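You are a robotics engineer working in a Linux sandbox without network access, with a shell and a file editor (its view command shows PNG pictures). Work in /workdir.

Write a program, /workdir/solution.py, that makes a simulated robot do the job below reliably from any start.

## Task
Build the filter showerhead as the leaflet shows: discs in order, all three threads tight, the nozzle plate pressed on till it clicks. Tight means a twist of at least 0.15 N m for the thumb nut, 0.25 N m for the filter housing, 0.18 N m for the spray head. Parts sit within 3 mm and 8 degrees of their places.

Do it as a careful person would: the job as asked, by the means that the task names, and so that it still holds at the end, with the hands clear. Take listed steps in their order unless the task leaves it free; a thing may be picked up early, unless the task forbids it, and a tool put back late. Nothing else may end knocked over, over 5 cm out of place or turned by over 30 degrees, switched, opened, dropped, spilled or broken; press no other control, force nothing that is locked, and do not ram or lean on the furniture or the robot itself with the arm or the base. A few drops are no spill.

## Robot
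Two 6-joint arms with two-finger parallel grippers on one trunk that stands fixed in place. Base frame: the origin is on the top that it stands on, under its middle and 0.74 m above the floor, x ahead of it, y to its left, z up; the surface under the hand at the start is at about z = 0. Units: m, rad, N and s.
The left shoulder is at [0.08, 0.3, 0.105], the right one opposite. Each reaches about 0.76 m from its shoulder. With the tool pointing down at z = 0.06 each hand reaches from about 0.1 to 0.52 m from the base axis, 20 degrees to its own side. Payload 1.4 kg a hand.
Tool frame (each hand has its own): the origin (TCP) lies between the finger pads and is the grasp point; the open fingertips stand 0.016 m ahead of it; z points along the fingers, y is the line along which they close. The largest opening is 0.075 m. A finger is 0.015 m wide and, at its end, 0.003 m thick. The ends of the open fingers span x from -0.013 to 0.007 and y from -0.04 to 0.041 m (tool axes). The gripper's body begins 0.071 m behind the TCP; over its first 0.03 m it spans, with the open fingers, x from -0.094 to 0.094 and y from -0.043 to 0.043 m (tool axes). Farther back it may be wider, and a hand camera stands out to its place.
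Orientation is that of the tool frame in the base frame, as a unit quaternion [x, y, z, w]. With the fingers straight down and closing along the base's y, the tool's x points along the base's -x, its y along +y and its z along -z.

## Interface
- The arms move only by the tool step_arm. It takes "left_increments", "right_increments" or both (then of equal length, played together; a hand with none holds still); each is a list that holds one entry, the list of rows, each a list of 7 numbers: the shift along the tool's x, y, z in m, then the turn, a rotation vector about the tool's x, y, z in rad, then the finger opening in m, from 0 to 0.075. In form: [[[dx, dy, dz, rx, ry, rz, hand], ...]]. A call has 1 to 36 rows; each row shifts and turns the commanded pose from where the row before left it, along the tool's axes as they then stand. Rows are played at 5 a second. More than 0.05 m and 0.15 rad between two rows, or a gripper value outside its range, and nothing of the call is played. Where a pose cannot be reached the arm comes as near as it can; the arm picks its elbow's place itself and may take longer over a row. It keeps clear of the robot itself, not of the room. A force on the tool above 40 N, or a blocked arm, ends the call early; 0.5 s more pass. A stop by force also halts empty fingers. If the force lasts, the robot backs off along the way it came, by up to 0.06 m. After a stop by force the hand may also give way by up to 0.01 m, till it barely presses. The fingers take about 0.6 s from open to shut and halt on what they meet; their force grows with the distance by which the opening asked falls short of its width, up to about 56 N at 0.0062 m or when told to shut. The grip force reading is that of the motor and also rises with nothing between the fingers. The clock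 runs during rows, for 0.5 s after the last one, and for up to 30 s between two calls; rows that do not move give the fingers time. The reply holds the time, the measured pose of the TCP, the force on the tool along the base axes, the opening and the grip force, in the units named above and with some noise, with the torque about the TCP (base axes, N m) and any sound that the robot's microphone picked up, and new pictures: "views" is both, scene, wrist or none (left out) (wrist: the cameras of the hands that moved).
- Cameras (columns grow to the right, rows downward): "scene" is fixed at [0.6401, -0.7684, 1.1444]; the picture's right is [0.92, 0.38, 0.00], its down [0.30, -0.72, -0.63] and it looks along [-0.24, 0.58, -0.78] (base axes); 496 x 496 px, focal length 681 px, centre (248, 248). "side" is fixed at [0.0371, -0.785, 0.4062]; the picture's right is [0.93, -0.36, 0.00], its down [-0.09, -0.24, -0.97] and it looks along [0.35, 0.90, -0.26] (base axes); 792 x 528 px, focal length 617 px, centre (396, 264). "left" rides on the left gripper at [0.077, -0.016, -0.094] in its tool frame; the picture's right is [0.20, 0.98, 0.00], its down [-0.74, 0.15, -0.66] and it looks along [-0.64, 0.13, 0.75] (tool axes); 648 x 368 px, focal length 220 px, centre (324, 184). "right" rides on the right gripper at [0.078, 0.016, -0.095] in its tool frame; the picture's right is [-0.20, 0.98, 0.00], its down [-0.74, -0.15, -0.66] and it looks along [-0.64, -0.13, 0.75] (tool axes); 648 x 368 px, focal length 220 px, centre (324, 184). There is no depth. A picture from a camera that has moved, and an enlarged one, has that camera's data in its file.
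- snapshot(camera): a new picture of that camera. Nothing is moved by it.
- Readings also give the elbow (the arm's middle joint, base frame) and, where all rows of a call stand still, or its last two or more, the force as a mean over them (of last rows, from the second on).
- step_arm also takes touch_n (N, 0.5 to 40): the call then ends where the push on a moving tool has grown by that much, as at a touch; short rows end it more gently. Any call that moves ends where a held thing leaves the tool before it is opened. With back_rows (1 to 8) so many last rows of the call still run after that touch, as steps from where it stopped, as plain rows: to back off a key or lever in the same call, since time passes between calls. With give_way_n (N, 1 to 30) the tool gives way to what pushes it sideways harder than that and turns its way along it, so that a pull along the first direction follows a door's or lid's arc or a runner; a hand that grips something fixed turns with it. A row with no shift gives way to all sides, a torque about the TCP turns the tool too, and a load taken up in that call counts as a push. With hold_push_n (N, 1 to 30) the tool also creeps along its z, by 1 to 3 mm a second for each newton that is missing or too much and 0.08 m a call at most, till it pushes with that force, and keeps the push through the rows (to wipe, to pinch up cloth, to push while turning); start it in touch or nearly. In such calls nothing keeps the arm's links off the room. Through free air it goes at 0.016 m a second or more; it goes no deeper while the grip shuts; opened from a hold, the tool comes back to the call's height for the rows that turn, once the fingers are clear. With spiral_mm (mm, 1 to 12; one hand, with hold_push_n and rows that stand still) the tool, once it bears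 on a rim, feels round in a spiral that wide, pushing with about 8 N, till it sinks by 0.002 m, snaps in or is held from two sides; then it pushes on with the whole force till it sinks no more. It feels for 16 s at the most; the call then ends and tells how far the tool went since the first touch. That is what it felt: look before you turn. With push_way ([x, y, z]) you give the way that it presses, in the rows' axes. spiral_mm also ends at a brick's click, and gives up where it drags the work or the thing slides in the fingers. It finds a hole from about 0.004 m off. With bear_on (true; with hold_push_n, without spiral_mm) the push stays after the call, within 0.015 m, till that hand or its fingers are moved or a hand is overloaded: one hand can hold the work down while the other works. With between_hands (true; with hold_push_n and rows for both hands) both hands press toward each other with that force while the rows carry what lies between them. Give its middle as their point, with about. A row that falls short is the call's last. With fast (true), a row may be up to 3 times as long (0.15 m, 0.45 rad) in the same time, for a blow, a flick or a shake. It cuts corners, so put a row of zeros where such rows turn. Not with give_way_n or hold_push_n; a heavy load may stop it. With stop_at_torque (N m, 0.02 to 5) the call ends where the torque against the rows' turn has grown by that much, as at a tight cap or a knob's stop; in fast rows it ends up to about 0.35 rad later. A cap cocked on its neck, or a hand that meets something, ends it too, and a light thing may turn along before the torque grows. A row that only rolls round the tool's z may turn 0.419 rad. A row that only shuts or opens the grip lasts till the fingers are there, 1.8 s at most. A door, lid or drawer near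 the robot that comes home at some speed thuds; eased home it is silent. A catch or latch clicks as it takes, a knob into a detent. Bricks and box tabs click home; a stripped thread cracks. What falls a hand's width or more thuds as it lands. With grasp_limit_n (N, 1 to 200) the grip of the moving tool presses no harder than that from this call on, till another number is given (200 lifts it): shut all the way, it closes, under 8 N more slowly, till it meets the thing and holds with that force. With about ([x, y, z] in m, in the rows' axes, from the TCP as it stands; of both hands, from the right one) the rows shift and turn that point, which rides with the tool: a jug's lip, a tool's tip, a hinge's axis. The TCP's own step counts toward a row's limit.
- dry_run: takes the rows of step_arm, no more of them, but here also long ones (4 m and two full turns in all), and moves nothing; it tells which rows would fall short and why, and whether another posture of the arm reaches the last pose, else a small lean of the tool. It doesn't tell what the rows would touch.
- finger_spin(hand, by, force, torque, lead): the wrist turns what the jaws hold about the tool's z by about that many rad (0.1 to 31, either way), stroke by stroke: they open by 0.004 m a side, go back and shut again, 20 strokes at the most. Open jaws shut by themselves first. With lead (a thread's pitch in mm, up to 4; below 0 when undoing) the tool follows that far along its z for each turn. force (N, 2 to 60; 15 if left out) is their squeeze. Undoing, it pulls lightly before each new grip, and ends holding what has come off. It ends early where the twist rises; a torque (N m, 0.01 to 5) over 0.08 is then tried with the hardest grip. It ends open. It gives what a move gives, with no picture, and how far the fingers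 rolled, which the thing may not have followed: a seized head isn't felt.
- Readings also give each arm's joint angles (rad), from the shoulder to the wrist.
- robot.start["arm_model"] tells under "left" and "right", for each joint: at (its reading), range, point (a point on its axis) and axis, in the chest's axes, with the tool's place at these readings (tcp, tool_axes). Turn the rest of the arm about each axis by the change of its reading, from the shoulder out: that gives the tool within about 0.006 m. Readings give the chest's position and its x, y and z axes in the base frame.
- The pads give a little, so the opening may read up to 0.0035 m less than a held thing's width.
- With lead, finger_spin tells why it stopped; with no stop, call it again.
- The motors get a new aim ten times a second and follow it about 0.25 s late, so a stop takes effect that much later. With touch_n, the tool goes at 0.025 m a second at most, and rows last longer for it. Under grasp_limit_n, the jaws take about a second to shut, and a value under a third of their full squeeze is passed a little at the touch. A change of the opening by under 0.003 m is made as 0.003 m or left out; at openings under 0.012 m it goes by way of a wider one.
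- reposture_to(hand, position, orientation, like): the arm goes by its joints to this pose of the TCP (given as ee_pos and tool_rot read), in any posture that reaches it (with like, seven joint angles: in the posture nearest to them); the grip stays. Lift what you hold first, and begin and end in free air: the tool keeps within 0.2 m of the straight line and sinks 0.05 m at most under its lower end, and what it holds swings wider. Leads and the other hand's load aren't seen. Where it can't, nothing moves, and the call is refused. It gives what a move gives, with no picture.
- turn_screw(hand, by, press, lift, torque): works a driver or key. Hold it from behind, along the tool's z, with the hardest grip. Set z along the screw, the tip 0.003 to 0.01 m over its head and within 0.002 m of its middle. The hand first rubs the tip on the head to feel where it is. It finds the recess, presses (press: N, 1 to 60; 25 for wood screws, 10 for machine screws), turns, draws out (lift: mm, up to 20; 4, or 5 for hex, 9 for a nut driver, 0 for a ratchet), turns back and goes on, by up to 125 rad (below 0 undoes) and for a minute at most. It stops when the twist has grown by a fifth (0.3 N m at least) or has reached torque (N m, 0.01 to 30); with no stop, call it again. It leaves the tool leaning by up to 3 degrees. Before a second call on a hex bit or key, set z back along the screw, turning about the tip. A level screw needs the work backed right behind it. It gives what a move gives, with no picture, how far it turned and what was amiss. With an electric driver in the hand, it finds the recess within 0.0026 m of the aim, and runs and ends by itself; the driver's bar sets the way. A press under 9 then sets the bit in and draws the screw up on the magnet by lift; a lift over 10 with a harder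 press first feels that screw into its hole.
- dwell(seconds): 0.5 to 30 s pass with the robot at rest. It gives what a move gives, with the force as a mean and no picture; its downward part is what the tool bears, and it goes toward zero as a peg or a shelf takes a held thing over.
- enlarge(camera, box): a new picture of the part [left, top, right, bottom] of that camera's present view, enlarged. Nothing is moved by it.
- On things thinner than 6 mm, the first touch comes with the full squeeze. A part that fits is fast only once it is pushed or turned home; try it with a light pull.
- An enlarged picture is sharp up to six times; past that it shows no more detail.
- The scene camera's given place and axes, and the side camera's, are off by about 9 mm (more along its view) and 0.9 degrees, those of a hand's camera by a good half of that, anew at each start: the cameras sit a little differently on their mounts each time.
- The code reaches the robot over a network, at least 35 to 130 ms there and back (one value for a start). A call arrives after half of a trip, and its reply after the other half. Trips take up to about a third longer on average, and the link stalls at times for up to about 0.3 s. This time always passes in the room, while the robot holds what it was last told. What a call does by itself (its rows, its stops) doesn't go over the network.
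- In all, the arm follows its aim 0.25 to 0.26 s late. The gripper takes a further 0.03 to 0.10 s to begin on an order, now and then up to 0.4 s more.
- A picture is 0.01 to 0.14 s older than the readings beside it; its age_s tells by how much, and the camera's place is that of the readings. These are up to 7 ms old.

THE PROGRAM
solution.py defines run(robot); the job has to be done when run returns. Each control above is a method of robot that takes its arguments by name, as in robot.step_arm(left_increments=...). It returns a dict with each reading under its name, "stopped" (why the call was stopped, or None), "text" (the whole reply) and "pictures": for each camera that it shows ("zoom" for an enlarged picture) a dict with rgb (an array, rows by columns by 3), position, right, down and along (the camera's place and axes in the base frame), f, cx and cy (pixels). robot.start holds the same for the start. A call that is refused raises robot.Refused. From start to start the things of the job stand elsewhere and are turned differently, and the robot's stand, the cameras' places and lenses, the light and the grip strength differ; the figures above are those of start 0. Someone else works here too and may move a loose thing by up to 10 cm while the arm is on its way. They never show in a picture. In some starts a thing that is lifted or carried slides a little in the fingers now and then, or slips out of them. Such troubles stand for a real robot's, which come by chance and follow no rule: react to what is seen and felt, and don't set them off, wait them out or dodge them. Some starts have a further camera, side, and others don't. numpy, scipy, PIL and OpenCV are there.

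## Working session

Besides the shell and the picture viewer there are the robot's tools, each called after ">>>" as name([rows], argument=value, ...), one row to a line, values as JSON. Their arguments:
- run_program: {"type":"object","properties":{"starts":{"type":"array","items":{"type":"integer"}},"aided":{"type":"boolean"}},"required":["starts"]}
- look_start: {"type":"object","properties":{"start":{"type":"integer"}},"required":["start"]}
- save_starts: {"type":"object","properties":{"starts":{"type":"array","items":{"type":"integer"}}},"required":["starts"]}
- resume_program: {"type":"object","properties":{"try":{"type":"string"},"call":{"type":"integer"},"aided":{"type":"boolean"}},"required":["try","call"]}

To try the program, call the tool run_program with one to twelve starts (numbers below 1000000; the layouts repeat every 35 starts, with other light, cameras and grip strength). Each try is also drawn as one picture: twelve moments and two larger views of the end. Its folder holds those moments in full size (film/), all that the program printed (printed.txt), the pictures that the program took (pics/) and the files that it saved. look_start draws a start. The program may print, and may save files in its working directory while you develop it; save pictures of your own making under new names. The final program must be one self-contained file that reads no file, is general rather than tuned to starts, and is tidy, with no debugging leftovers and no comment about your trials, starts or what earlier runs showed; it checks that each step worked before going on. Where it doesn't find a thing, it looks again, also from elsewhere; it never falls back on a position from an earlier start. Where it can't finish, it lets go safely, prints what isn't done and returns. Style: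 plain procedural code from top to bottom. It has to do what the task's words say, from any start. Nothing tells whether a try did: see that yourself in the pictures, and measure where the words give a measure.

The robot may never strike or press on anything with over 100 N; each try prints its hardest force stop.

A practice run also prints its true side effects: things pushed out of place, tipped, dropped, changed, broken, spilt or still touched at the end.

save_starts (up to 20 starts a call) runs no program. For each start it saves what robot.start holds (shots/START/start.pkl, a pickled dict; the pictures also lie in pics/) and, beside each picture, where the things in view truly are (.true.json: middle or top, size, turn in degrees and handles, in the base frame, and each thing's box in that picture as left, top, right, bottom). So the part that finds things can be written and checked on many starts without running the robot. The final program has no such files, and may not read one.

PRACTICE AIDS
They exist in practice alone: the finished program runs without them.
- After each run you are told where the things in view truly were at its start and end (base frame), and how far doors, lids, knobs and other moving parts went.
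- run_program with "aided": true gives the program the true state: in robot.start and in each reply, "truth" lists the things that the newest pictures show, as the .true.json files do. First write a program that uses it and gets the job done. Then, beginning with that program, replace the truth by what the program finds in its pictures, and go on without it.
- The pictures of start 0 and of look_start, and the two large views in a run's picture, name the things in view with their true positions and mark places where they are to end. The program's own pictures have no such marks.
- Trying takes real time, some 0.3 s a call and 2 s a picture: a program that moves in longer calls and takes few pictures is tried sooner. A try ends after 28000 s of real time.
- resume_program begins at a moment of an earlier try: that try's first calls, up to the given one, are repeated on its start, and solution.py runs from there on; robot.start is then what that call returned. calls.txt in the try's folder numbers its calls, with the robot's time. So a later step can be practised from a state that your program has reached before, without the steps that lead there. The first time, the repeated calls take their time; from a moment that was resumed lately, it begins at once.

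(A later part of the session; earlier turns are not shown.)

```bash
cd /workdir && cat src/k_fit.py
```

```text
# ---------------------------------------------------------------- putting a part on the tower

def watch_tower(hand, height, heading):
    """Sets a hand's camera to see the tower across a heading; tells whether it got there."""
    swing = (heading - bearing(hand, tower_at(0))) % np.pi - np.pi / 2
    return look_at(hand, tower_at(height), 0.7, 0.25, swing, 0, [post(tower_at(0), 0.085, 0.4)])


def tower_view(hand, thing):
    """A close-up of a part at the tower, with the camera placed by the tower itself; None if that is not made out."""
    view, tower = close_up(hand, thing["p"] - 0.005 * UP, 0.045), dict(things["stand"], play=(0.003, 0.0005, 0.01))
    if refine([tower], [view], (6, 3, 1.5, 0.7))[0] < 0.2:
        return None
    if thing["name"] in RINGS:
        view = filtered(view, RINGS[thing["name"]][0])
    back, height = rot(np.cross(tower["axis"], UP)), thing["p"][2]
    state["askew", hand] = tower["p"] + height * tower["axis"] - tower_at(height)
    return dict(view, p=tower_at(0) + back @ (view["p"] - tower["p"]), R=back @ view["R"], tower=things["stand"])


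def seen_on_tower(guesses, hands, reach, least=0.25):
    """A part at the tower as the hands' cameras show it; None if they show it near none of the guesses."""
    weights, places = [], []
    for hand in hands:
        view = tower_view(hand, guesses[0])
        part, sure = best_fit([dict(guess, play=(reach / 2000, reach / 2000, 0.1)) for guess in guesses], [view], reach) if view else (None, 0)
        if view: trace("tower", view, [things["stand"], part], f"{hand} {sure:.2f} {np.round((part['p'] - tower_at(0)) * 1000, 1)} {np.round(np.degrees(part['axis'])[:2], 1)} {np.round(state['askew', hand] * 1000, 1)}", [things["stand"], guesses[0]])  # dev
        if sure > least:
            side = unit(np.cross(UP, part["p"] - view["p"]))
            weights.append(sure ** 2 * (np.outer(side, side) + 0.03 * np.eye(3)))
            places.append(weights[-1] @ np.array([part["p"], part["axis"]]).T)
            guesses, reach = [part] + guesses, min(reach, 5)
    if not weights:
        return None
    p, axis = np.linalg.solve(sum(weights), sum(places)).T
    return dict(guesses[0], p=p, axis=unit(axis))


def swivelled(hand, angle):
    """The held part as it would be had it turned between the fingertips."""
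    thing, (p, axes) = in_hand(hand), pose(hand)
    tips, turned = p + axes @ CORNER, rot(angle * axes[:, 1])
    return dict(thing, p=tips + turned @ (thing["p"] - tips), axis=turned @ thing["axis"])


def axis_for(part):
    """The axis with which a part is put on: upright, but a ring may keep a slight lean."""
    return part["axis"] if part["name"] in RINGS and norm(part["axis"][:2]) < 0.25 else UP


def align(hand, hands, goal):
    """Measures how the part sits in the fingers and brings it upright to the goal over the tower."""
    for reach in (10, 4, 4, 4):
        if not holding(hand, held["name"]):
            raise Trouble(f"the {held['name']} is no longer in the fingers")
        part = seen_on_tower([swivelled(hand, angle) for angle in (0, 0.2, -0.2, 0.4, -0.4)], hands, reach)
        if part is None:
            raise Trouble(f"the {held['name']} is not seen in the fingers")
        say("  off", np.round((part["p"] - goal) * 1000, 1), np.round(np.degrees(part["axis"][:2]), 1))  # dev
        keep_in_hand(hand, part)
        axis = axis_for(part)
        settle(hand, *carry_pose(hand, goal, axis=axis), 0.0007, 4)
        if norm((part["p"] - goal)[:2]) < 0.002 and norm(part["axis"] - axis) < 0.05:
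            return


def lower(hand, name):
    """Lets the held part down to where it lands, feeling to and fro while it is held up; tells whether it got there.

    A ring only goes as far as the fingertips stay clear of the tower."""
    entry, lands, axis = PARTS[name]["entry"], PARTS[name]["lands"], axis_for(in_hand(hand))
    p, axes = carry_pose(hand, tower_at(max(entry - 0.006, lands - 0.002)), axis=axis)
    if name in RINGS:
        sink(hand, p + max(entry + 0.001 - (p + axes @ CORNER)[2], 0) * UP, axes, 0.015)
        say("  sunk", np.round((in_hand(hand)["p"] - tower_at(0)) * 1000, 1), status(hand))  # dev
        return True
    for offset in [np.zeros(3), *hoop(1.3, 0, 6)[[0, 3, 1, 4, 2, 5]]]:
        sink(hand, p + offset, axes, 0.015)
        say("  sunk", np.round((in_hand(hand)["p"] - tower_at(0)) * 1000, 1), status(hand))  # dev
        if in_hand(hand)["p"][2] < max(entry - 0.003, lands + 0.001):
            if lands < entry - 0.007:
                sink(hand, *carry_pose(hand, tower_at(lands - 0.002) + offset / 2), 0.008)
                say("  landed", np.round((in_hand(hand)["p"] - tower_at(0)) * 1000, 1), status(hand))  # dev
            return in_hand(hand)["p"][2] < lands + 0.003 + 0.3 * max(entry - lands, 0)
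    return False


def rise(hand, height):
    p, axes = pose(hand)
    glide(hand, p + height * UP, axes, 0.008)


def put_on(name):
    """Fetches a part and lets it go on the tower; the hand that holds the seal by its wall leans away from the rod."""
    hand, tilt = fetch(name)
    heading, over = best_at_tower(hand, name, tilt)[1], max(PARTS[name]["entry"] + 0.008, PARTS[name]["lands"] + 0.002)
    p, axes = carry_pose(hand, tower_at(0), tool_axes(heading, tilt), turn(2, heading) @ turn(0, -0.1 * (name == "seal")) @ UP)
    travel(hand, joints_for(hand, p + clear_height(name) * UP, axes))
    hands = [hand, OTHER[hand]] if watch_tower(OTHER[hand], over, heading) else [hand]
    glide(hand, p + (over + 0.002) * UP, axes, 0.006)
    settle(hand, p + over * UP, axes, 0.001, 3)
    for _ in range(3):
        align(hand, hands, tower_at(over))
        if lower(hand, name):
            break
        rise(hand, over - in_hand(hand)["p"][2])
    else:
        raise Trouble(f"the {name} does not go on")
    let_go(hand)
    note(dict(things[name], p=tower_at(PARTS[name]["lands"]), axis=UP))
    rise(hand, clear_height(name) - PARTS[name]["lands"])
    return hands


# ---------------------------------------------------------------- driving a part home

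def tips_height(hand):
    p, axes = pose(hand)
    return (p + axes @ CORNER)[2]


def tips_over(name, tilt, gap, wish=None):
    """Brings the handiest pair of fingertips over the tower, along a wished heading; gives the hand, heading and pose for height 0."""
    axes = tool_axes(HEADINGS, tilt)
    p = tower_at(0) - axes @ CORNER
    costs = {hand: heading_costs(hand, name, p, axes, gap) + (0 if wish is None else 4 * np.sin(HEADINGS - wish) ** 2) for hand in SIDE}
    hand = min(SIDE, key=lambda hand: costs[hand].min())
    k = costs[hand].argmin()
    if np.isinf(costs[hand][k]):
        raise Trouble(f"neither hand can press on the {name}")
    travel(OTHER[hand], REST)
    fingers(hand, gap)
    travel(hand, joints_for(hand, p[k] + (clear_height(name) + 0.01) * UP, axes[k]))
    return hand, HEADINGS[k], p[k], axes[k]


def bear_down(hand, goal, force):
    """Pushes down toward a posture ever harder, up to a force or a snap, and eases off; tells whether a snap was heard."""
    heard, push = False, 0
    while push < force and not heard:
        if not follow(hand, [goal] * 3, 1, push + np.array([1, 2, 3])):
            return "heard:" in state["reply"]["text"]
        heard, push = "heard:" in state["reply"]["text"], push + 3
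        state["zs"] = state.get("zs", [])[:push // 3 - 1] + [round(float(tips_height(hand)) * 1000, 1)]  # dev
    say("  pushed", push, state["zs"], status(hand))  # dev
    follow(hand, [joints(hand)] * (push // 3 + 1), 1, np.arange(push, -1, -3))
    return heard


def ring_by_colour(view, name):
    """The pose of a ring's middle at the tower that covers most of its colour in a view, and the share of it that shows that colour.

    Patches of that colour that are too wide for the ring belong to the backdrop and count neither way."""
    inner, (outer, height), seat, top = KINDS[name][1][0, 0], size_of(name), PARTS[name]["seat"], tower_at(PARTS[name]["entry"])
    far, fine = norm(top - view["p"]), np.sqrt(outer) / 140
    cell = int(view["f"] * fine / far) + 1
    grid = pixel_grid(view, cell)
    paint = cv2.blur(painted(view, RINGS[name][0]), (cell, cell))[grid[..., 1], grid[..., 0]] / 200
    brush = cv2.getStructuringElement(cv2.MORPH_ELLIPSE, (int(outer * view["f"] / far / cell) | 1,) * 2)
    backdrop = cv2.morphologyEx((paint[..., 0] >= 0.3 * paint[..., 1]).astype(np.uint8), cv2.MORPH_OPEN, brush)
    like, seen = (paint * (1 - backdrop[..., None])).reshape(-1, 2).T
    ways, depth, eye = rays(view, grid).reshape(-1, 3), np.full(like.shape, far), view["p"] - tower_at(0)
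    for step in outer / 2 ** np.arange(6):
        depth += step * (1 - 2 * hidden(things["stand"]["shape"], eye + depth[:, None] * ways, eye))
    body = np.vstack([hoop(1000 * r, 500 * z, int(7 * outer / fine)) for r in np.linspace(inner + fine / 2, outer - fine / 2, 4)
                      for z in np.linspace(fine - height, height - fine, int(height / fine) + 1)])

    def covered(poses):
        points = poses[:, None, :3] + body @ np.swapaxes(tipped(poses), 1, 2)
        cells = np.clip(project(view, points) // cell, 0, np.array(grid.shape[1::-1]) - 1).astype(int) @ [1, grid.shape[1]]
        cover = np.zeros((len(poses), len(like) + 1))
        np.put_along_axis(cover, np.where(norm(points - view["p"]) < depth[cells], cells, -1), 1, 1)
        buried = (points[..., 2] < top[2]) & (norm((points - top)[..., :2]) < np.where(points[..., 2] < seat, outer, inner - 0.001))
        return cover[:, :-1], buried.mean(1)

    def score(poses):
        parts = map(covered, np.array_split(poses, len(poses) // 100))
        return np.concatenate([cover @ (like - 0.35 * seen) * fine ** 2 / (4 * outer * height) - buried for cover, buried in parts])

    starts = [[*(tower_at(z + height / 2) + 0.7 * outer * norm(lean) * lean), *np.cross(UP, lean)]
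              for tilt in range(0, 1000, 130) for lean in hoop(tilt, 0, 1 + tilt // 30) for z in np.linspace(seat, top[2], 6)]
    best = improve(score, np.array(starts), [0.07 * outer, 0.07 * outer, 0.0015, 0.1, 0.1, 0], 300)[0]
    cover = covered(best[None])[0][0]
    return best, cover @ like / (cover @ seen + 5)


def ring_on_tower(hand, name):
    """A ring as a hand's camera shows it on the tower, and how far its highest side is over its seat; None if it is not there."""
    view = tower_view(hand, dict(things[name], p=tower_at(PARTS[name]["entry"])))
    middle, sure = ring_by_colour(view, name) if view else (None, 0)
    if view and sure < 0.55: trace("ring", view, [things["stand"]], f"{sure:.2f}")  # dev
    if sure < 0.55:
        return None
    axis, (outer, height) = tipped(middle)[:, 2], size_of(name)
    ring = dict(things[name], p=middle[:3] - axis * height / 2, axis=axis, play=(0.001, 0.001, 0.03))
    refine([ring], [view], (1.5, 1, 0.7))
    trace("ring", view, [things["stand"], ring], f"{hand[0]} {np.degrees(heading_of(hand)):.0f} {sure:.2f} high {(ring['p'][2] + outer * norm(ring['axis'][:2]) - PARTS[name]['seat']) * 1000:.1f} {np.round((ring['p'] - tower_at(0))[:2] * 1000, 1)} {np.round(np.degrees(ring['axis'])[:2])}")  # dev
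    return dict(ring, high=ring["p"][2] + outer * norm(ring["axis"][:2]) - PARTS[name]["seat"])


def hover(hand, name, p, axes):
    """Holds the fingertips over a ring on the tower, and gives the ring as it is seen from there."""
    settle(hand, p + (PARTS[name]["entry"] + 0.008 + size_of(name)[0] / 2) * UP, axes, 0.0007, 3)
    return ring_on_tower(hand, name)


def high_edge(ring, axes):
    """The way along the closing line to a ring's high side, and how far out that way and how high its inner top edge lies there."""
    out = axes[:, 1] * (1 if ring["axis"] @ axes[:, 1] < 0 else -1)
    edge = ring["p"] + size_of(ring["name"])[1] * ring["axis"] + ring["shape"][0, 0] * unit(out - (out @ ring["axis"]) * ring["axis"])
    return out, (edge - tower_at(0)) @ out, edge[2]


def hook(hand, ring, p, axes):
    """Reaches into a ring that hangs on the tower's top with one fingertip, and draws its high side out over the edge."""
    name, (out, far, high) = ring["name"], high_edge(ring, axes)
    level, half = PARTS[name]["entry"] + 0.001, RINGS[name][1] / 2
    start = max(far - 0.004 - (high - level) / 2, 0.0065 if name == "seal" else -0.01)
    settle(hand, p + (start - half) * out + (high + 0.009) * UP, axes, 0.0007, 3)
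    sink(hand, p + (start - half) * out + level * UP, axes, 0.02)
    for far in np.pad(steps(start, ring["shape"][0, 0] - 0.0025, 0.002), (0, 3), "edge"):
        send(hand, rows_to(hand, aim[hand][0] + np.clip(far - half - (pose(hand)[0] - p) @ out, 0, 0.002) * out, aim[hand][1]))
    say("  hooked", round(start * 1000, 1), round(((pose(hand)[0] - p) @ out + half) * 1000, 1), round(tips_height(hand) * 1000, 1), status(hand))  # dev
    glide(hand, pose(hand)[0] - 0.003 * out, axes)


def push_home(hand, ring, p, axes, force, shift):
    """Pushes a ring down with a fingertip on each side; where its high side leans in over the tower's top, they shift to meet it."""
    name, (out, far, high) = ring["name"], high_edge(ring, axes)
    entry, top = PARTS[name]["entry"], PARTS[name]["seat"] + size_of(name)[1]
    p = p - (shift + np.clip(1.5 * (ring["shape"][0, 0] - far), 0, 0.0025) * (high > entry)) * out
    settle(hand, p + (max(high, entry) + 0.003) * UP, axes, 0.0004, 3)
    sink(hand, p + (top - 0.001) * UP, axes, 0.03)
    say("  combed", round(tips_height(hand) * 1000, 1), "far", round(far * 1000, 1), "top", round(high * 1000, 1), "shift", shift, np.round((pose(hand)[0] - p) @ np.c_[turn(2, heading_of(hand))[:, 0], out] * 1000, 1))  # dev
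    bear_down(hand, joints_for(hand, p + top * UP, axes), force)


def comb(name):
    """Works a ring down, each time at its highest side; tells whether it is then seen in its seat."""
    (_, gap, force), depth = RINGS[name], PARTS[name]["entry"] - PARTS[name]["seat"]
    wish, idle, unseen, home = None, 0, 0, False
    for count in range(14):
        hand, heading, p, axes = tips_over(name, np.radians(50), gap, wish)
        ring = hover(hand, name, p, axes)
        if ring and (count or norm(ring["axis"][:2]) < 1.1 * abs(ring["axis"] @ axes[:, 1]) + 0.03):
            middle, ahead, before = p + (state["askew", hand] @ axes[:, 1]) * axes[:, 1], turn(2, heading)[:, 0], ring["high"]
            if before > depth + 0.0015 + 0.003 * (idle % 2) or high_edge(ring, axes)[1] < ring["shape"][0, 0] - 0.0042:
                hook(hand, ring, middle, axes)
            else:
                middle = middle - (0.001 + np.clip(0.06 * ring["axis"] @ ahead, -0.003, 0.003)) * ahead
                push_home(hand, ring, middle, axes, force + 3 * (idle > 1), (0, 0.001, -0.001)[idle % 3])
            ring = hover(hand, name, p, axes)
            idle = (idle + 1) * (ring is not None and ring["high"] > before - 0.001)
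        rise(hand, clear_height(name) - tips_height(hand))
        unseen, wish = (unseen + 1) * (ring is None), heading + 1.2
        if ring and norm(ring["axis"][:2]) > 0.03:
            wish = np.arctan2(ring["axis"][1], ring["axis"][0]) + np.pi / 2
        home = ring is not None and ring["high"] < min(0.001 + 0.0005 * count, 0.003)
        if home or unseen > 2:
            break
    return home


def press(name):
    """Presses on the middle of the plate with the shut fingertips; tells whether it clicked."""
    hand, _, p, axes = tips_over(name, np.radians(40), 0.0)
    top = PARTS[name]["lands"] + size_of(name)[1]
    sink(hand, p + (top - 0.002) * UP, axes)
    clicked = bear_down(hand, joints(hand), 36)
    rise(hand, 0.03)
    return clicked


def twist(hand):
    """The clockwise twist that a hand puts on the tower."""
    return reading(hand, "moment")[2] + np.cross(pose(hand)[0] - tower_at(0), reading(hand, "ft_force"))[2]


def heading_of(hand):
    return np.arctan2(*pose(hand)[1][1::-1, 2])


def widest_stroke(name):
    """The hand and tilt that turn a part farthest at one go, the heading at which to come down, and the stroke's first and last."""
    strokes = []
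    for hand in SIDE:
        for rank, tilt in enumerate(PARTS[name]["tilts"]):
            cost, heading = best_at_tower(hand, name, tilt)
            turns = np.radians(np.arange(-120, 121, 5))
            p, axes = hold_pose(name, tower_at(PARTS[name]["seat"]), UP, heading + turns, tilt)
            free = awkwardness(hand, p[:, None], axes[:, None], around_tower(name), gap_for(name)) < 3
            ends = np.r_[turns[~free | (slack(joints_for(hand, p, axes)) < 0.08)], turns[[0, -1]]]
            first, last = ends[ends >= 0].min() - 0.09, ends[ends <= 0].max() + 0.09
            strokes.append((cost + 0.1 * rank + last - first, hand, tilt, heading, heading + first, heading + last))
    if np.isinf(min(strokes)[0]):
        raise Trouble(f"neither hand can turn the {name}")
    return min(strokes)[1:]


def swing_round(hand, name, height, tilt, headings, **options):
    """Turns a hand about the tower through these headings; tells whether nothing stopped it."""
    return follow(hand, joints_for(hand, *hold_pose(name, tower_at(height), UP, np.array(headings), tilt)), **options)


def tighten(hand, name, height, tilt, last, tight):
    """Turns a snug part on by small steps, at most to the last heading; tells whether it took this twist."""
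    twists = [0, 0]
    for heading in steps(heading_of(hand), last, 0.015)[:30]:
        swing_round(hand, name, height, tilt, [heading], rest=2)
        twists.append(twist(hand))
        if np.mean(twists[-3:]) >= tight or (len(twists) > 13 and max(twists[-4:]) < 0.6 * tight):
            break
    say("  twists", np.round(twists[2:], 2))  # dev
    return np.mean(twists[-3:]) >= tight


def screw(name):
    """Runs a part down its thread stroke by stroke, pushing for the first turn, and tightens it; tells whether the twist was reached."""
    hand, tilt, middle, first, last = widest_stroke(name)
    say("  screw", hand, np.degrees([tilt, middle, first, last]).round())  # dev
    (asked, snug, gap, force), lands, heading, stops = THREADS[name], PARTS[name]["lands"], middle, 0
    height = np.clip(things[name]["p"][2], PARTS[name]["seat"], lands)
    travel(OTHER[hand], REST)
    fingers(hand, gap)
    travel(hand, joints_for(hand, *hold_pose(name, tower_at(clear_height(name)), UP, heading, tilt)))
    glide(hand, *hold_pose(name, tower_at(height + 0.002), UP, heading, tilt), 0.008)
    for _ in range(int(60 / (first - last))):
        start, push = middle if stops % 2 else first, 1.5 * (height > lands - 1.2 * PITCH)
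        swing_round(hand, name, height + 0.001, tilt, steps(heading, start, 0.13))
        settle(hand, *hold_pose(name, tower_at(height), UP, start, tilt), 0.001, 3)
        gripped = grip(hand, name, force)
        free = not gripped or swing_round(hand, name, height, tilt, steps(start, last, 0.08), push=push, stop_at_torque=snug)
        done = not free and tighten(hand, name, height, tilt, last, asked * max(1.6 - 0.1 * stops, 1.3))
        heading, stops = heading_of(hand), 0 if free else stops + 1
        say("  stroke", np.degrees(heading).round(), round(twist(hand), 2), round(height * 1000, 1), round((tips_height(hand) - PARTS[name]["tips"]) * 1000, 1), width(hand))  # dev
        height = max(PARTS[name]["seat"], height - PITCH * (start - heading) / (2 * np.pi))
        follow(hand, [joints(hand)] * 2)
        fingers(hand, gap if gripped else WIDE)
        if done or not gripped:
            break
    swing_round(hand, name, height + 0.002, tilt, steps(heading, middle, 0.13))
    rise(hand, clear_height(name) - height)
    return done
```

```bash
cd /workdir && cat src/dev.py src/l_run.py
```

```text
# ---- development only
import pickle, time, os, resource
np.set_printoptions(precision=4,suppress=True,linewidth=200)
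rad=np.radians
_command=command
def say(*a): open('log.txt','a').write(' '.join(str(x) for x in a)+'\n')
def command(name,**kw):
    r=_command(name,**kw); state['n']=state.get('n',0)+1
    if r.get('stopped'): say('STOP',state['n'],r['stopped'][:150])
    for l in r["text"].split("\n") if name!="dry_run" else []:
        if ('sound' in l or 'heard' in l or 'reach' in l or 'commanded' in l) and not l.startswith('stopped'): say('  TEXT',state['n'],l[:200])
    for t in r.get('truth',[]) or []: state.setdefault('truth',{})[t['name']]=t
    return r
SLIM=('hand','other','q','gap','f','c','rgb','p','R','tower','open')
def slim(v): return {k:x for k,x in v.items() if k in SLIM}
def checkpoint(tag):
    s={k:v for k,v in state.items() if k not in('robot','views')}
    for h in SIDE:
        if ('tips',h) in s: s['tips',h]=({k:x for k,x in state['tips',h][0].items() if k in('hand','q','gap','f','c')},state['tips',h][1])
    s['reply']={k:v for k,v in state['reply'].items() if k!='pictures'}
    if 'views' in state and state.get('saved') is not state['views']:
        state['viewfile']=s['viewfile']=f'views_{state["n"]}.pkl'; pickle.dump([slim(v) for v in state['views']],open(s['viewfile'],'wb')); state['saved']=state['views']
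    s.pop('saved',None)
    pickle.dump((s,errors,aim,opening,load,things,held,built),open(f'ck_{tag.replace(" ","_")}.pkl','wb')); say('== checkpoint',tag,'call',state['n'],'t',state['reply']['t'],'cpu',round(time.process_time()),'MB',resource.getrusage(resource.RUSAGE_SELF).ru_maxrss//1024,'wall',round(time.time())%100000)
def done_with(tag):
    if tag=='survey': say(' '.join(f"{n[:4]}:{t.get('sure',0)*100:.0f}" for n,t in things.items()))
    checkpoint(tag)
def restore(robot,path):
    s,*rest=pickle.load(open('/workdir/runs/'+path,'rb')); state.update(s,robot=robot)
    for a,b in zip((errors,aim,opening,load,things,held),rest): a.update(b)
    if len(rest)>6: built[:]=rest[6]; state['views']=pickle.load(open('/workdir/runs/'+os.path.dirname(path)+'/'+s['viewfile'],'rb'))
    if 'open' not in state['views'][0]:
        now=dict(things); things.update(pickle.load(open('/workdir/runs/'+os.path.dirname(path)+'/ck_survey.pkl','rb'))[5]); state['views']=[blanked(v) for v in state['views']]; things.update(now)
def status(h):
    return f"n{state['n']} F {reading(h,'ft_force')} w {width(h)} g {reading(h,'grasp_force')}"
TN={'first mesh':'mesh','second mesh':'mesh','housing':'filter housing','seal':'housing seal','washer':'rubber','copper disc':'copper','clay disc':'clay','zeolite disc':'zeo','carbon disc':'carb','calcium disc':'calc'}
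def trace(tag,view,objs,text,first=(),n=None):
    if n is None: say(' ',tag,state['n'],text)
    os.makedirs('views',exist_ok=True)
    pickle.dump(dict(slim(view),objs=objs,first=first,text=text,errors=dict(errors),cast=state.get(('cast',view['hand']))),open(f'views/{state["n"]:04d}_{"" if n is None else "%02d_"%n}{tag}.pkl','wb'))
def truth(name,h=None):
    if 'truth' not in state: return
    r=command('step_arm',left_increments=[still('left',1)],views='both')
    for t in r.get('truth',[]):
        if t['name'].startswith(TN.get(name,name)):
            say('  TRUE',name,np.round(np.array(t['centre'])*1000).astype(int),'tilt',t['tilt'],'yaw',t['yaw'],'size',t['size'])
def resume(robot,table):
    t=robot.start['t']; path=min(table,key=lambda k:abs(table[k]-t))
    restore(robot,path); state['reply']=robot.start
    for h in SIDE: opening[h]=round(width(h),4) if width(h)<0.07 else WIDE; load[h]=(); rebase(h)
    say('resumed',path); return path
def show(*heads):
    print(''.join(l[:150] for l in open('log.txt') if l.strip().startswith(heads)))


# ---------------------------------------------------------------- the job

def on_tower(name):
    """Guesses for a part on the tower, from its seat upward; its foot is left out, as the part below shows the same rim."""
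    low, high = PARTS[name]["seat"], PARTS[name]["lands" if name in THREADS else "entry"]
    heights = np.linspace(low, high, int((high - low) / 0.008) + 2)
    return [{**things[name], "p": tower_at(height), "axis": UP, "from": 0.002} for height in heights[:5]]


def look_on_tower(name):
    """The part as a look at the tower from the side shows it, or None."""
    for hand in SIDE:
        travel(hand, REST)
    for hand in sorted(SIDE, key=lambda hand: norm(tower_at(0) - foot(hand))):
        if watch_tower(hand, PARTS[name]["seat"], bearing(hand, tower_at(0)) + np.pi / 2):
            part = ring_on_tower(hand, name) if name in RINGS else seen_on_tower(on_tower(name), [hand], 6, 0.43)
            travel(hand, REST)
            if part is not None and part["p"][2] > PARTS[name]["seat"] - 0.003:
                return part
    return None


def seated(name, part):
    return part is not None and norm(part["p"] - tower_at(PARTS[name]["seat"])) < 0.003 and norm(part["axis"][:2]) < 0.12


def drive_home(name, hands):
    """Pushes, screws or presses a part into its seat, as it needs; tells whether it sits there."""
    if name in RINGS:
        return comb(name)
    if name in THREADS or name == "nozzle plate":
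        return (screw if name in THREADS else press)(name) and seated(name, look_on_tower(name))
    return seated(name, seen_on_tower(on_tower(name), hands[-1:], 6, 0.43)) or seated(name, look_on_tower(name))


def empty_hands():
    """Lays down what a hand still holds, and takes both hands away."""
    for hand in SIDE:
        if len(load[hand]) and ("gone" in held or not holding(hand, held["name"])):
            let_go(hand)
        elif len(load[hand]):
            off = in_hand(hand)["p"] - tower_at(clear_height(held["name"]))
            if norm(off[:2]) < 0.03 and off[2] < 0:
                rise(hand, -off[2])
            put_aside(hand)
    for hand in sorted(SIDE, key=lambda hand: norm(pose(hand)[0] - tower_at(0.15))):
        travel(hand, REST)


def recover(name):
    """Frees the hands after a mishap and finds out where a part is; tells whether it is on the tower."""
    truth(name)  # dev
    for hand in SIDE:
        if len(load[hand]):
            note(dict(things[name], p=in_hand(hand)["p"] * [1, 1, 0]))
    empty_hands()
    part = norm((things[name]["p"] - tower_at(0))[:2]) < 0.05 and look_on_tower(name)
    if part:
        note(part)
    else:
        find_again(name, things[name]["p"])
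    return bool(part)


def fit(name):
    """Puts a part on the tower and drives it home; after a mishap, it goes on from wherever the part then is."""
    for count in range(7):
        try:
            if drive_home(name, [] if count and recover(name) else put_on(name)):
                return
            print(f"The {name} does not sit in its place yet.")
        except Missing:
            raise
        except Trouble as trouble:
            print(f"A mishap: {trouble}.")
            say("TROUBLE", trouble)  # dev
    raise Trouble(f"the {name} could not be fitted")


def add_to_tower(name):
    seat = PARTS[name]["seat"]
    shape = KINDS[name][1] + [0, seat, 0]
    note(dict(things[name], p=tower_at(seat), axis=UP))
    things["stand"]["shape"] = np.vstack([things["stand"]["shape"], [0, shape[0, 1], 0], shape, [0, shape[-1, 1], 0]])
    built.append(name)


def assemble():
    for name in PARTS:
        if name not in built:
            fit(name)
            add_to_tower(name)
            done_with(name)  # dev


def run(robot):
    begin(robot)
    try:
        survey()
        done_with("survey")  # dev
        assemble()
    except (Trouble, robot.Refused) as trouble:
        print(f"Stopped: {trouble}. Not done: {', '.join(name for name in PARTS if name not in built)}.")
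        checkpoint("stopped")  # dev
    try:
        empty_hands()
    except (Trouble, robot.Refused) as trouble:
        print(f"The hands are not clear: {trouble}.")
```

>>> run_program(starts=[27,28,30,31,32,34], aided=true)

```text
start 27: the program ran to its end; ended at 1989 s after 1190 calls; force stops 0; side effects: none; picture: runs/080_start27/film.png
truly, at the start (base frame, m): housing seal middle [0.338, -0.117, 0.02], turned -86.0 degrees; mesh screen middle [0.274, 0.339, 0.004], turned -174.0 degrees; copper filter disc middle [0.48, 0.247, 0.007], turned -98.0 degrees; calcium filter disc middle [0.197, 0.066, 0.007], turned 8.0 degrees; carbon filter disc middle [0.306, 0.142, 0.007], turned -62.0 degrees; clay filter disc middle [0.384, 0.346, 0.007], turned -28.0 degrees; zeolite filter disc middle [0.454, 0.17, 0.007], turned -163.0 degrees; mesh screen middle [0.518, 0.091, 0.004], turned -129.0 degrees; flow limiter middle [0.238, -0.03, 0.01], turned -121.0 degrees; rubber washer middle [0.34, -0.18, 0.02], turned -90.0 degrees; thumb nut middle [0.384, 0.226, 0.007], turned 129.0 degrees; filter housing middle [0.433, -0.27, 0.029], turned -82.0 degrees; spray head middle [0.329, -0.002, 0.031], turned -104.0 degrees; nozzle plate middle [0.528, -0.012, 0.007], turned -29.0 degrees; leaflet middle [0.701, 0.223, 0.133], turned -91.0 degrees; masking tape middle [0.73, -0.51, 0.013], turned -95.0 degrees
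truly, at the end (base frame, m): housing seal middle [0.41, 0.051, 0.063], turned -115.0 degrees; mesh screen middle [0.411, 0.05, 0.151], turned 128.0 degrees; copper filter disc middle [0.411, 0.05, 0.089], turned -131.0 degrees; calcium filter disc middle [0.411, 0.05, 0.101], turned 29.0 degrees; carbon filter disc middle [0.411, 0.05, 0.114], turned -72.0 degrees; clay filter disc middle [0.411, 0.05, 0.127], turned -67.0 degrees; zeolite filter disc middle [0.411, 0.05, 0.14], turned 175.0 degrees; mesh screen middle [0.41, 0.05, 0.078], turned -96.0 degrees; flow limiter middle [0.41, 0.05, 0.195], turned -91.0 degrees; rubber washer middle [0.41, 0.05, 0.199], turned 18.0 degrees; thumb nut middle [0.41, 0.05, 0.161], turned 105.0 degrees; filter housing middle [0.41, 0.05, 0.131], turned -130.0 degrees; spray head middle [0.41, 0.05, 0.214], turned -101.0 degrees; nozzle plate middle [0.41, 0.05, 0.243], turned -54.0 degrees
A mishap: the seal slipped out of the fingers.
A mishap: the washer slipped out of the fingers.

start 28: the program ran to its end; ended at 2028 s after 1275 calls; force stops 0; side effects: none; picture: runs/080_start28/film.png
truly, at the start (base frame, m): housing seal middle [0.23, -0.039, 0.02], turned -135.0 degrees; mesh screen middle [0.241, 0.122, 0.004], turned -141.0 degrees; copper filter disc middle [0.322, 0.178, 0.007], turned -178.0 degrees; calcium filter disc middle [0.527, 0.224, 0.007], turned -139.0 degrees; carbon filter disc middle [0.476, 0.122, 0.007], turned 109.0 degrees; clay filter disc middle [0.592, 0.115, 0.007], turned 102.0 degrees; zeolite filter disc middle [0.565, 0.323, 0.007], turned 159.0 degrees; mesh screen middle [0.603, 0.248, 0.004], turned 140.0 degrees; flow limiter middle [0.426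, -0.148, 0.01], turned 145.0 degrees; rubber washer middle [0.184, -0.085, 0.02], turned -135.0 degrees; thumb nut middle [0.485, -0.131, 0.007], turned -179.0 degrees; filter housing middle [0.36, -0.228, 0.029], turned -146.0 degrees; spray head middle [0.309, 0.046, 0.031], turned -64.0 degrees; nozzle plate middle [0.077, -0.153, 0.007], turned -169.0 degrees; masking tape middle [0.226, -0.594, 0.013], turned -140.0 degrees; leaflet middle [0.741, -0.019, 0.133], turned -132.0 degrees
truly, at the end (base frame, m): housing seal middle [0.396, 0.029, 0.063], turned -131.0 degrees; mesh screen middle [0.396, 0.028, 0.151], turned -143.0 degrees; copper filter disc middle [0.396, 0.028, 0.088], turned 157.0 degrees; calcium filter disc middle [0.396, 0.028, 0.101], turned -174.0 degrees; carbon filter disc middle [0.396, 0.028, 0.114], turned 90.0 degrees; clay filter disc middle [0.396, 0.028, 0.127], turned 69.0 degrees; zeolite filter disc middle [0.396, 0.028, 0.14], turned 107.0 degrees; mesh screen middle [0.396, 0.028, 0.078], turned 103.0 degrees; flow limiter middle [0.396, 0.028, 0.195], turned 156.0 degrees; rubber washer middle [0.395, 0.028, 0.198], turned 122.0 degrees; thumb nut middle [0.396, 0.028, 0.161], turned 173.0 degrees; filter housing middle [0.396, 0.028, 0.131], turned 139.0 degrees; spray head middle [0.396, 0.028, 0.214], turned -39.0 degrees; nozzle plate middle [0.396, 0.028, 0.243], turned -102.0 degrees; masking tape middle [0.226, -0.594, 0.013], turned -140.0 degrees

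start 30: the program ran to its end; ended at 2040 s after 1238 calls; force stops 0; side effects: none; picture: runs/080_start30/film.png
truly, at the start (base frame, m): housing seal middle [0.159, 0.032, 0.02], turned -135.0 degrees; mesh screen middle [0.293, 0.21, 0.004], turned -25.0 degrees; copper filter disc middle [0.37, 0.361, 0.007], turned -130.0 degrees; calcium filter disc middle [0.382, 0.239, 0.007], turned -75.0 degrees; carbon filter disc middle [0.439, 0.095, 0.007], turned 133.0 degrees; clay filter disc middle [0.531, 0.192, 0.007], turned 29.0 degrees; zeolite filter disc middle [0.574, 0.413, 0.007], turned 98.0 degrees; mesh screen middle [0.481, 0.312, 0.004], turned 78.0 degrees; flow limiter middle [0.066, -0.037, 0.01], turned -120.0 degrees; rubber washer middle [0.107, -0.008, 0.016], turned -133.0 degrees; thumb nut middle [0.155, 0.151, 0.007], turned -165.0 degrees; filter housing middle [0.29, -0.169, 0.029], turned -101.0 degrees; spray head middle [0.373, 0.01, 0.031], turned -114.0 degrees; nozzle plate middle [0.232, -0.07, 0.007], turned 177.0 degrees; leaflet middle [0.687, 0.049, 0.133], turned -133.0 degrees; masking tape middle [0.156, -0.523, 0.013], turned -140.0 degrees
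truly, at the end (base frame, m): housing seal middle [0.325, 0.098, 0.063], turned -126.0 degrees; mesh screen middle [0.326, 0.098, 0.151], turned -45.0 degrees; copper filter disc middle [0.326, 0.098, 0.088], turned 179.0 degrees; calcium filter disc middle [0.325, 0.098, 0.101], turned -102.0 degrees; carbon filter disc middle [0.326, 0.099, 0.114], turned 134.0 degrees; clay filter disc middle [0.326, 0.099, 0.127], turned 1.0 degrees; zeolite filter disc middle [0.326, 0.098, 0.14], turned 46.0 degrees; mesh screen middle [0.325, 0.098, 0.078], turned 38.0 degrees; flow limiter middle [0.326, 0.099, 0.195], turned 143.0 degrees; rubber washer middle [0.325, 0.099, 0.199], turned 2.0 degrees; thumb nut middle [0.325, 0.099, 0.161], turned 165.0 degrees; filter housing middle [0.325, 0.099, 0.131], turned -112.0 degrees; spray head middle [0.325, 0.099, 0.214], turned 176.0 degrees; nozzle plate middle [0.325, 0.099, 0.243], turned -129.0 degrees; masking tape middle [0.156, -0.523, 0.013], turned -140.0 degrees

start 31: the program ran to its end; ended at 2292 s after 1384 calls; force stops 0; side effects: none; picture: runs/080_start31/film.png
truly, at the start (base frame, m): housing seal middle [0.29, -0.165, 0.02], turned -90.0 degrees; mesh screen middle [0.396, 0.35, 0.004], turned -49.0 degrees; copper filter disc middle [0.203, 0.17, 0.007], turned 139.0 degrees; calcium filter disc middle [0.426, 0.138, 0.007], turned -113.0 degrees; carbon filter disc middle [0.197, 0.347, 0.007], turned 3.0 degrees; clay filter disc middle [0.222, 0.28, 0.007], turned 78.0 degrees; zeolite filter disc middle [0.353, 0.249, 0.007], turned -178.0 degrees; mesh screen middle [0.2, -0.069, 0.004], turned -135.0 degrees; flow limiter middle [0.433, 0.024, 0.01], turned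 -132.0 degrees; rubber washer middle [0.29, -0.23, 0.02], turned -90.0 degrees; thumb nut middle [0.498, 0.18, 0.007], turned -79.0 degrees; filter housing middle [0.368, -0.422, 0.029], turned -179.0 degrees; spray head middle [0.182, 0.036, 0.031], turned 136.0 degrees; nozzle plate middle [0.523, -0.308, 0.007], turned 33.0 degrees; leaflet middle [0.644, 0.277, 0.133], turned -90.0 degrees; masking tape middle [0.68, -0.56, 0.013], turned -95.0 degrees
truly, at the end (base frame, m): housing seal middle [0.359, 0.0, 0.063], turned -49.0 degrees; mesh screen middle [0.36, 0.0, 0.078], turned -80.0 degrees; copper filter disc middle [0.36, -0.001, 0.088], turned 118.0 degrees; calcium filter disc middle [0.361, 0.0, 0.101], turned -131.0 degrees; carbon filter disc middle [0.361, 0.0, 0.114], turned -6.0 degrees; clay filter disc middle [0.36, 0.0, 0.127], turned -1.0 degrees; zeolite filter disc middle [0.361, 0.0, 0.14], turned 151.0 degrees; mesh screen middle [0.36, -0.001, 0.151], turned -154.0 degrees; flow limiter middle [0.36, 0.0, 0.195], turned -73.0 degrees; rubber washer middle [0.36, 0.0, 0.198], turned -43.0 degrees; thumb nut middle [0.36, 0.0, 0.161], turned -116.0 degrees; filter housing middle [0.36, 0.0, 0.131], turned 131.0 degrees; spray head middle [0.36, 0.0, 0.214], turned 117.0 degrees; nozzle plate middle [0.36, 0.0, 0.243], turned 75.0 degrees; leaflet middle [0.644, 0.277, 0.133], turned -90.0 degrees

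start 32: the program ran to its end; ended at 3680 s after 1961 calls; force stops 0; side effects: none; picture: runs/080_start32/film.png
truly, at the start (base frame, m): housing seal middle [0.294, -0.071, 0.02], turned -91.0 degrees; mesh screen middle [0.451, 0.005, 0.004], turned -51.0 degrees; copper filter disc middle [0.294, 0.184, 0.007], turned -60.0 degrees; calcium filter disc middle [0.133, 0.212, 0.007], turned -119.0 degrees; carbon filter disc middle [0.471, 0.473, 0.007], turned 146.0 degrees; clay filter disc middle [0.387, 0.245, 0.007], turned 150.0 degrees; zeolite filter disc middle [0.49, 0.36, 0.007], turned 58.0 degrees; mesh screen middle [0.236, 0.4, 0.004], turned 93.0 degrees; flow limiter middle [0.353, -0.2, 0.01], turned -150.0 degrees; rubber washer middle [0.29, -0.13, 0.02], turned -90.0 degrees; thumb nut middle [0.335, 0.317, 0.007], turned 100.0 degrees; filter housing middle [0.48, 0.134, 0.029], turned -45.0 degrees; spray head middle [0.442, -0.336, 0.031], turned 175.0 degrees; nozzle plate middle [0.538, -0.158, 0.007], turned 101.0 degrees; leaflet middle [0.661, 0.308, 0.133], turned -88.0 degrees; masking tape middle [0.68, -0.46, 0.013], turned -95.0 degrees
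truly, at the end (base frame, m): housing seal middle [0.361, 0.1, 0.063], turned -90.0 degrees; mesh screen middle [0.36, 0.099, 0.151], turned -87.0 degrees; copper filter disc middle [0.361, 0.1, 0.088], turned -115.0 degrees; calcium filter disc middle [0.36, 0.099, 0.101], turned -147.0 degrees; carbon filter disc middle [0.36, 0.099, 0.114], turned 81.0 degrees; clay filter disc middle [0.36, 0.099, 0.127], turned 116.0 degrees; zeolite filter disc middle [0.36, 0.099, 0.14], turned 11.0 degrees; mesh screen middle [0.361, 0.1, 0.078], turned -14.0 degrees; rubber washer middle [0.36, 0.1, 0.198], turned -49.0 degrees; thumb nut middle [0.36, 0.1, 0.161], turned 48.0 degrees; filter housing middle [0.36, 0.1, 0.131], turned 133.0 degrees; spray head middle [0.36, 0.1, 0.214], turned -139.0 degrees; nozzle plate middle [0.718, -0.432, 0.032], turned -66.0 degrees; leaflet middle [0.661, 0.308, 0.133], turned -88.0 degrees
A mishap: the copper disc slipped out of the fingers.
A mishap: the copper disc slipped out of the fingers.
A mishap: the nozzle plate slipped out of the fingers.
A mishap: neither hand can take the nozzle plate.
A mishap: the nozzle plate could not be picked up.
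Stopped: the nozzle plate is nowhere to be seen. Not done: nozzle plate.

start 34: the program ran to its end; ended at 2109 s after 1276 calls; force stops 0; side effects: none; picture: runs/080_start34/film.png
truly, at the start (base frame, m): housing seal middle [0.29, -0.165, 0.02], turned -90.0 degrees; mesh screen middle [0.454, 0.038, 0.004], turned 115.0 degrees; copper filter disc middle [0.283, 0.384, 0.007], turned 23.0 degrees; calcium filter disc middle [0.208, 0.109, 0.007], turned -119.0 degrees; carbon filter disc middle [0.365, -0.111, 0.007], turned -59.0 degrees; clay filter disc middle [0.384, 0.137, 0.007], turned -176.0 degrees; zeolite filter disc middle [0.458, 0.219, 0.007], turned -125.0 degrees; mesh screen middle [0.584, -0.025, 0.004], turned -103.0 degrees; flow limiter middle [0.435, -0.022, 0.01], turned 174.0 degrees; rubber washer middle [0.29, -0.23, 0.02], turned -90.0 degrees; thumb nut middle [0.27, 0.176, 0.007], turned 147.0 degrees; filter housing middle [0.354, -0.415, 0.029], turned -178.0 degrees; spray head middle [0.246, 0.018, 0.031], turned -172.0 degrees; nozzle plate middle [0.49, -0.167, 0.007], turned 41.0 degrees; leaflet middle [0.618, 0.275, 0.133], turned -90.0 degrees; masking tape middle [0.68, -0.56, 0.013], turned -95.0 degrees
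truly, at the end (base frame, m): mesh screen middle [0.36, 0.001, 0.078], turned 63.0 degrees; copper filter disc middle [0.36, 0.0, 0.088], turned -62.0 degrees; calcium filter disc middle [0.36, 0.0, 0.101], turned -102.0 degrees; carbon filter disc middle [0.361, 0.0, 0.114], turned -97.0 degrees; clay filter disc middle [0.361, 0.0, 0.127], turned 172.0 degrees; zeolite filter disc middle [0.361, 0.0, 0.14], turned -155.0 degrees; mesh screen middle [0.361, 0.0, 0.151], turned -126.0 degrees; flow limiter middle [0.36, 0.0, 0.195], turned 132.0 degrees; thumb nut middle [0.36, 0.0, 0.161], turned -150.0 degrees; filter housing middle [0.36, 0.0, 0.131], turned 138.0 degrees; spray head middle [0.36, 0.0, 0.214], turned 166.0 degrees; nozzle plate middle [0.36, 0.0, 0.243], turned 71.0 degrees; leaflet middle [0.618, 0.275, 0.133], turned -90.0 degrees
```

```bash
cd /workdir && grep -n "checkpoint spray head" -A 70 runs/080_start32/log.txt | cut -c1-200
```

```text
296:== checkpoint spray head call 1254 t 2007.6 cpu 127 MB 511 wall 15906
297-nozzle plate None inf shift (np.float64(0.011478364865543208), 'right')
298-  take [30. 18.] [ 535. -156.    0.] [0. 0. 1.]
299-  look 1257 nozzle plate 0.93 [-1.3  1.6  0.1] [0. 0. 1.]
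300-  look 1259 nozzle plate 0.94 [ 0.1  0.4 -0.2] [0. 0. 1.]
301-  at [-0.3  0.3  0.3]
302-  grip n1267 F [-0.5  0.2  0.9] w 0.0568 g 14.7
303-STOP 1269 stopped in row 12 (right hand): the held thing left the tool; the commanded pose is now the measured one
304-  TEXT 1269 heard: thud
305-TROUBLE the nozzle plate slipped out of the fingers
306-  TRUE nozzle plate [ 718 -432   32] tilt 180 yaw -66.0 size [0.058, 0.058, 0.013]
307-  found 0.06 [ 562. -305.    6.] [0. 0. 1.]
308-  sighted 0.45 [ 718. -434.]
309-  sighted 0.35 [562. 506.]
310-  sighted 0.33 [562. 157.]
311-  found 0.31 [ 719. -435.   25.] [0.21 0.   0.98]
312-  found 0.43 [582. 519.  29.] [ 0.03 -0.99  0.1 ]
313-nozzle plate None inf shift (inf, None)
314-TROUBLE neither hand can take the nozzle plate
315-  TRUE nozzle plate [ 718 -432   32] tilt 180 yaw -66.0 size [0.058, 0.058, 0.013]
316-  sighted 0.53 [705. 630.]
317-  sighted 0.38 [567. 515.]
318-  sighted 0.26 [618. 532.]
319-  found 0.1 [730. 615.  21.] [ 0.46 -0.25  0.85]
320-  found 0.25 [572. 491.  14.] [0.26 0.06 0.96]
321-  found 0.28 [587. 521.  29.] [-0.02  1.    0.02]
322-  found 0.2 [567. 507.  28.] [-0.66  0.47  0.59]
323-  sighted 0.53 [ 714. -438.]
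324-  sighted 0.37 [679. 547.]
325-  sighted 0.35 [557. 188.]
326-  found 0.27 [ 725. -430.   24.] [ 0.1  -0.18  0.98]
327-  found 0.39 [674. 534.  31.] [ 0.24 -0.97  0.01]
328-  found 0.42 [552. 220.  28.] [0.8  0.02 0.6 ]
329-nozzle plate left 0.26 shift (inf,)
330-  take [90.  0.] [547. 219.  24.] [0.8  0.02 0.6 ]
331-  look 1406 nozzle plate 0.29 [ 1.3 -2.8 -5. ] [0.76 0.02 0.65]
332-  sighted 0.45 [559. 127.]
333-  sighted 0.39 [558. 158.]
334-  sighted 0.29 [554. 327.]
335-  found 0.26 [563. 153.  27.] [0.81 0.03 0.58]
336-  found 0.35 [554. 175.  28.] [0.82 0.02 0.57]
337-  found 0.46 [549. 353.  28.] [0.81 0.02 0.58]
338-nozzle plate left 1.36 shift (inf, None)
339-  take [90.  6.] [544. 353.  24.] [0.81 0.02 0.58]
340-  look 1431 nozzle plate 0.25 [ -3.2 -10.4   3.4] [0.82 0.02 0.57]
341-  sighted 0.49 [664. 532.]
342-  sighted 0.37 [579. 504.]
343-  sighted 0.35 [557. 194.]
344-  found 0.36 [654. 519.  29.] [ 0.03 -1.   -0.01]
345-  found 0.3 [579. 516.  31.] [ 0.02 -1.    0.01]
346-  found 0.33 [552. 186.  27.] [ 0.79 -0.    0.61]
347-  found 0.3 [536. 375.  27.] [0.82 0.02 0.57]
348-  sighted 0.5 [ 729. -441.]
349-  sighted 0.36 [558. 154.]
350-  sighted 0.35 [630. 551.]
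351-  found 0.3 [ 723. -430.   23.] [ 0.14 -0.15  0.98]
352-  found 0.39 [558. 161.  27.] [0.82 0.02 0.57]
353-  found 0.25 [602. 540.  28.] [ 0.02 -0.83  0.56]
354-  sighted 0.45 [696. 554.]
355-  sighted 0.41 [566. 515.]
356-  sighted 0.41 [556. 188.]
357-  found 0.13 [724. 562.  14.] [0.26 0.01 0.96]
358-  found 0.24 [571. 491.  14.] [0.28 0.05 0.96]
359-  found 0.4 [552. 216.  28.] [0.8  0.02 0.6 ]
360-nozzle plate left 0.84 shift (inf, None)
361-  take [90.  0.] [547. 216.  24.] [0.8  0.02 0.6 ]
362-  look 1558 nozzle plate 0.27 [-2.3 -1.4 -1.6] [0.77 0.02 0.63]
363-  sighted 0.46 [559. 130.]
364-  sighted 0.34 [557. 267.]
365-  sighted 0.25 [384. 165.]
366-  found 0.24 [583. 145.  35.] [ 0.49 -0.87  0.06]
```

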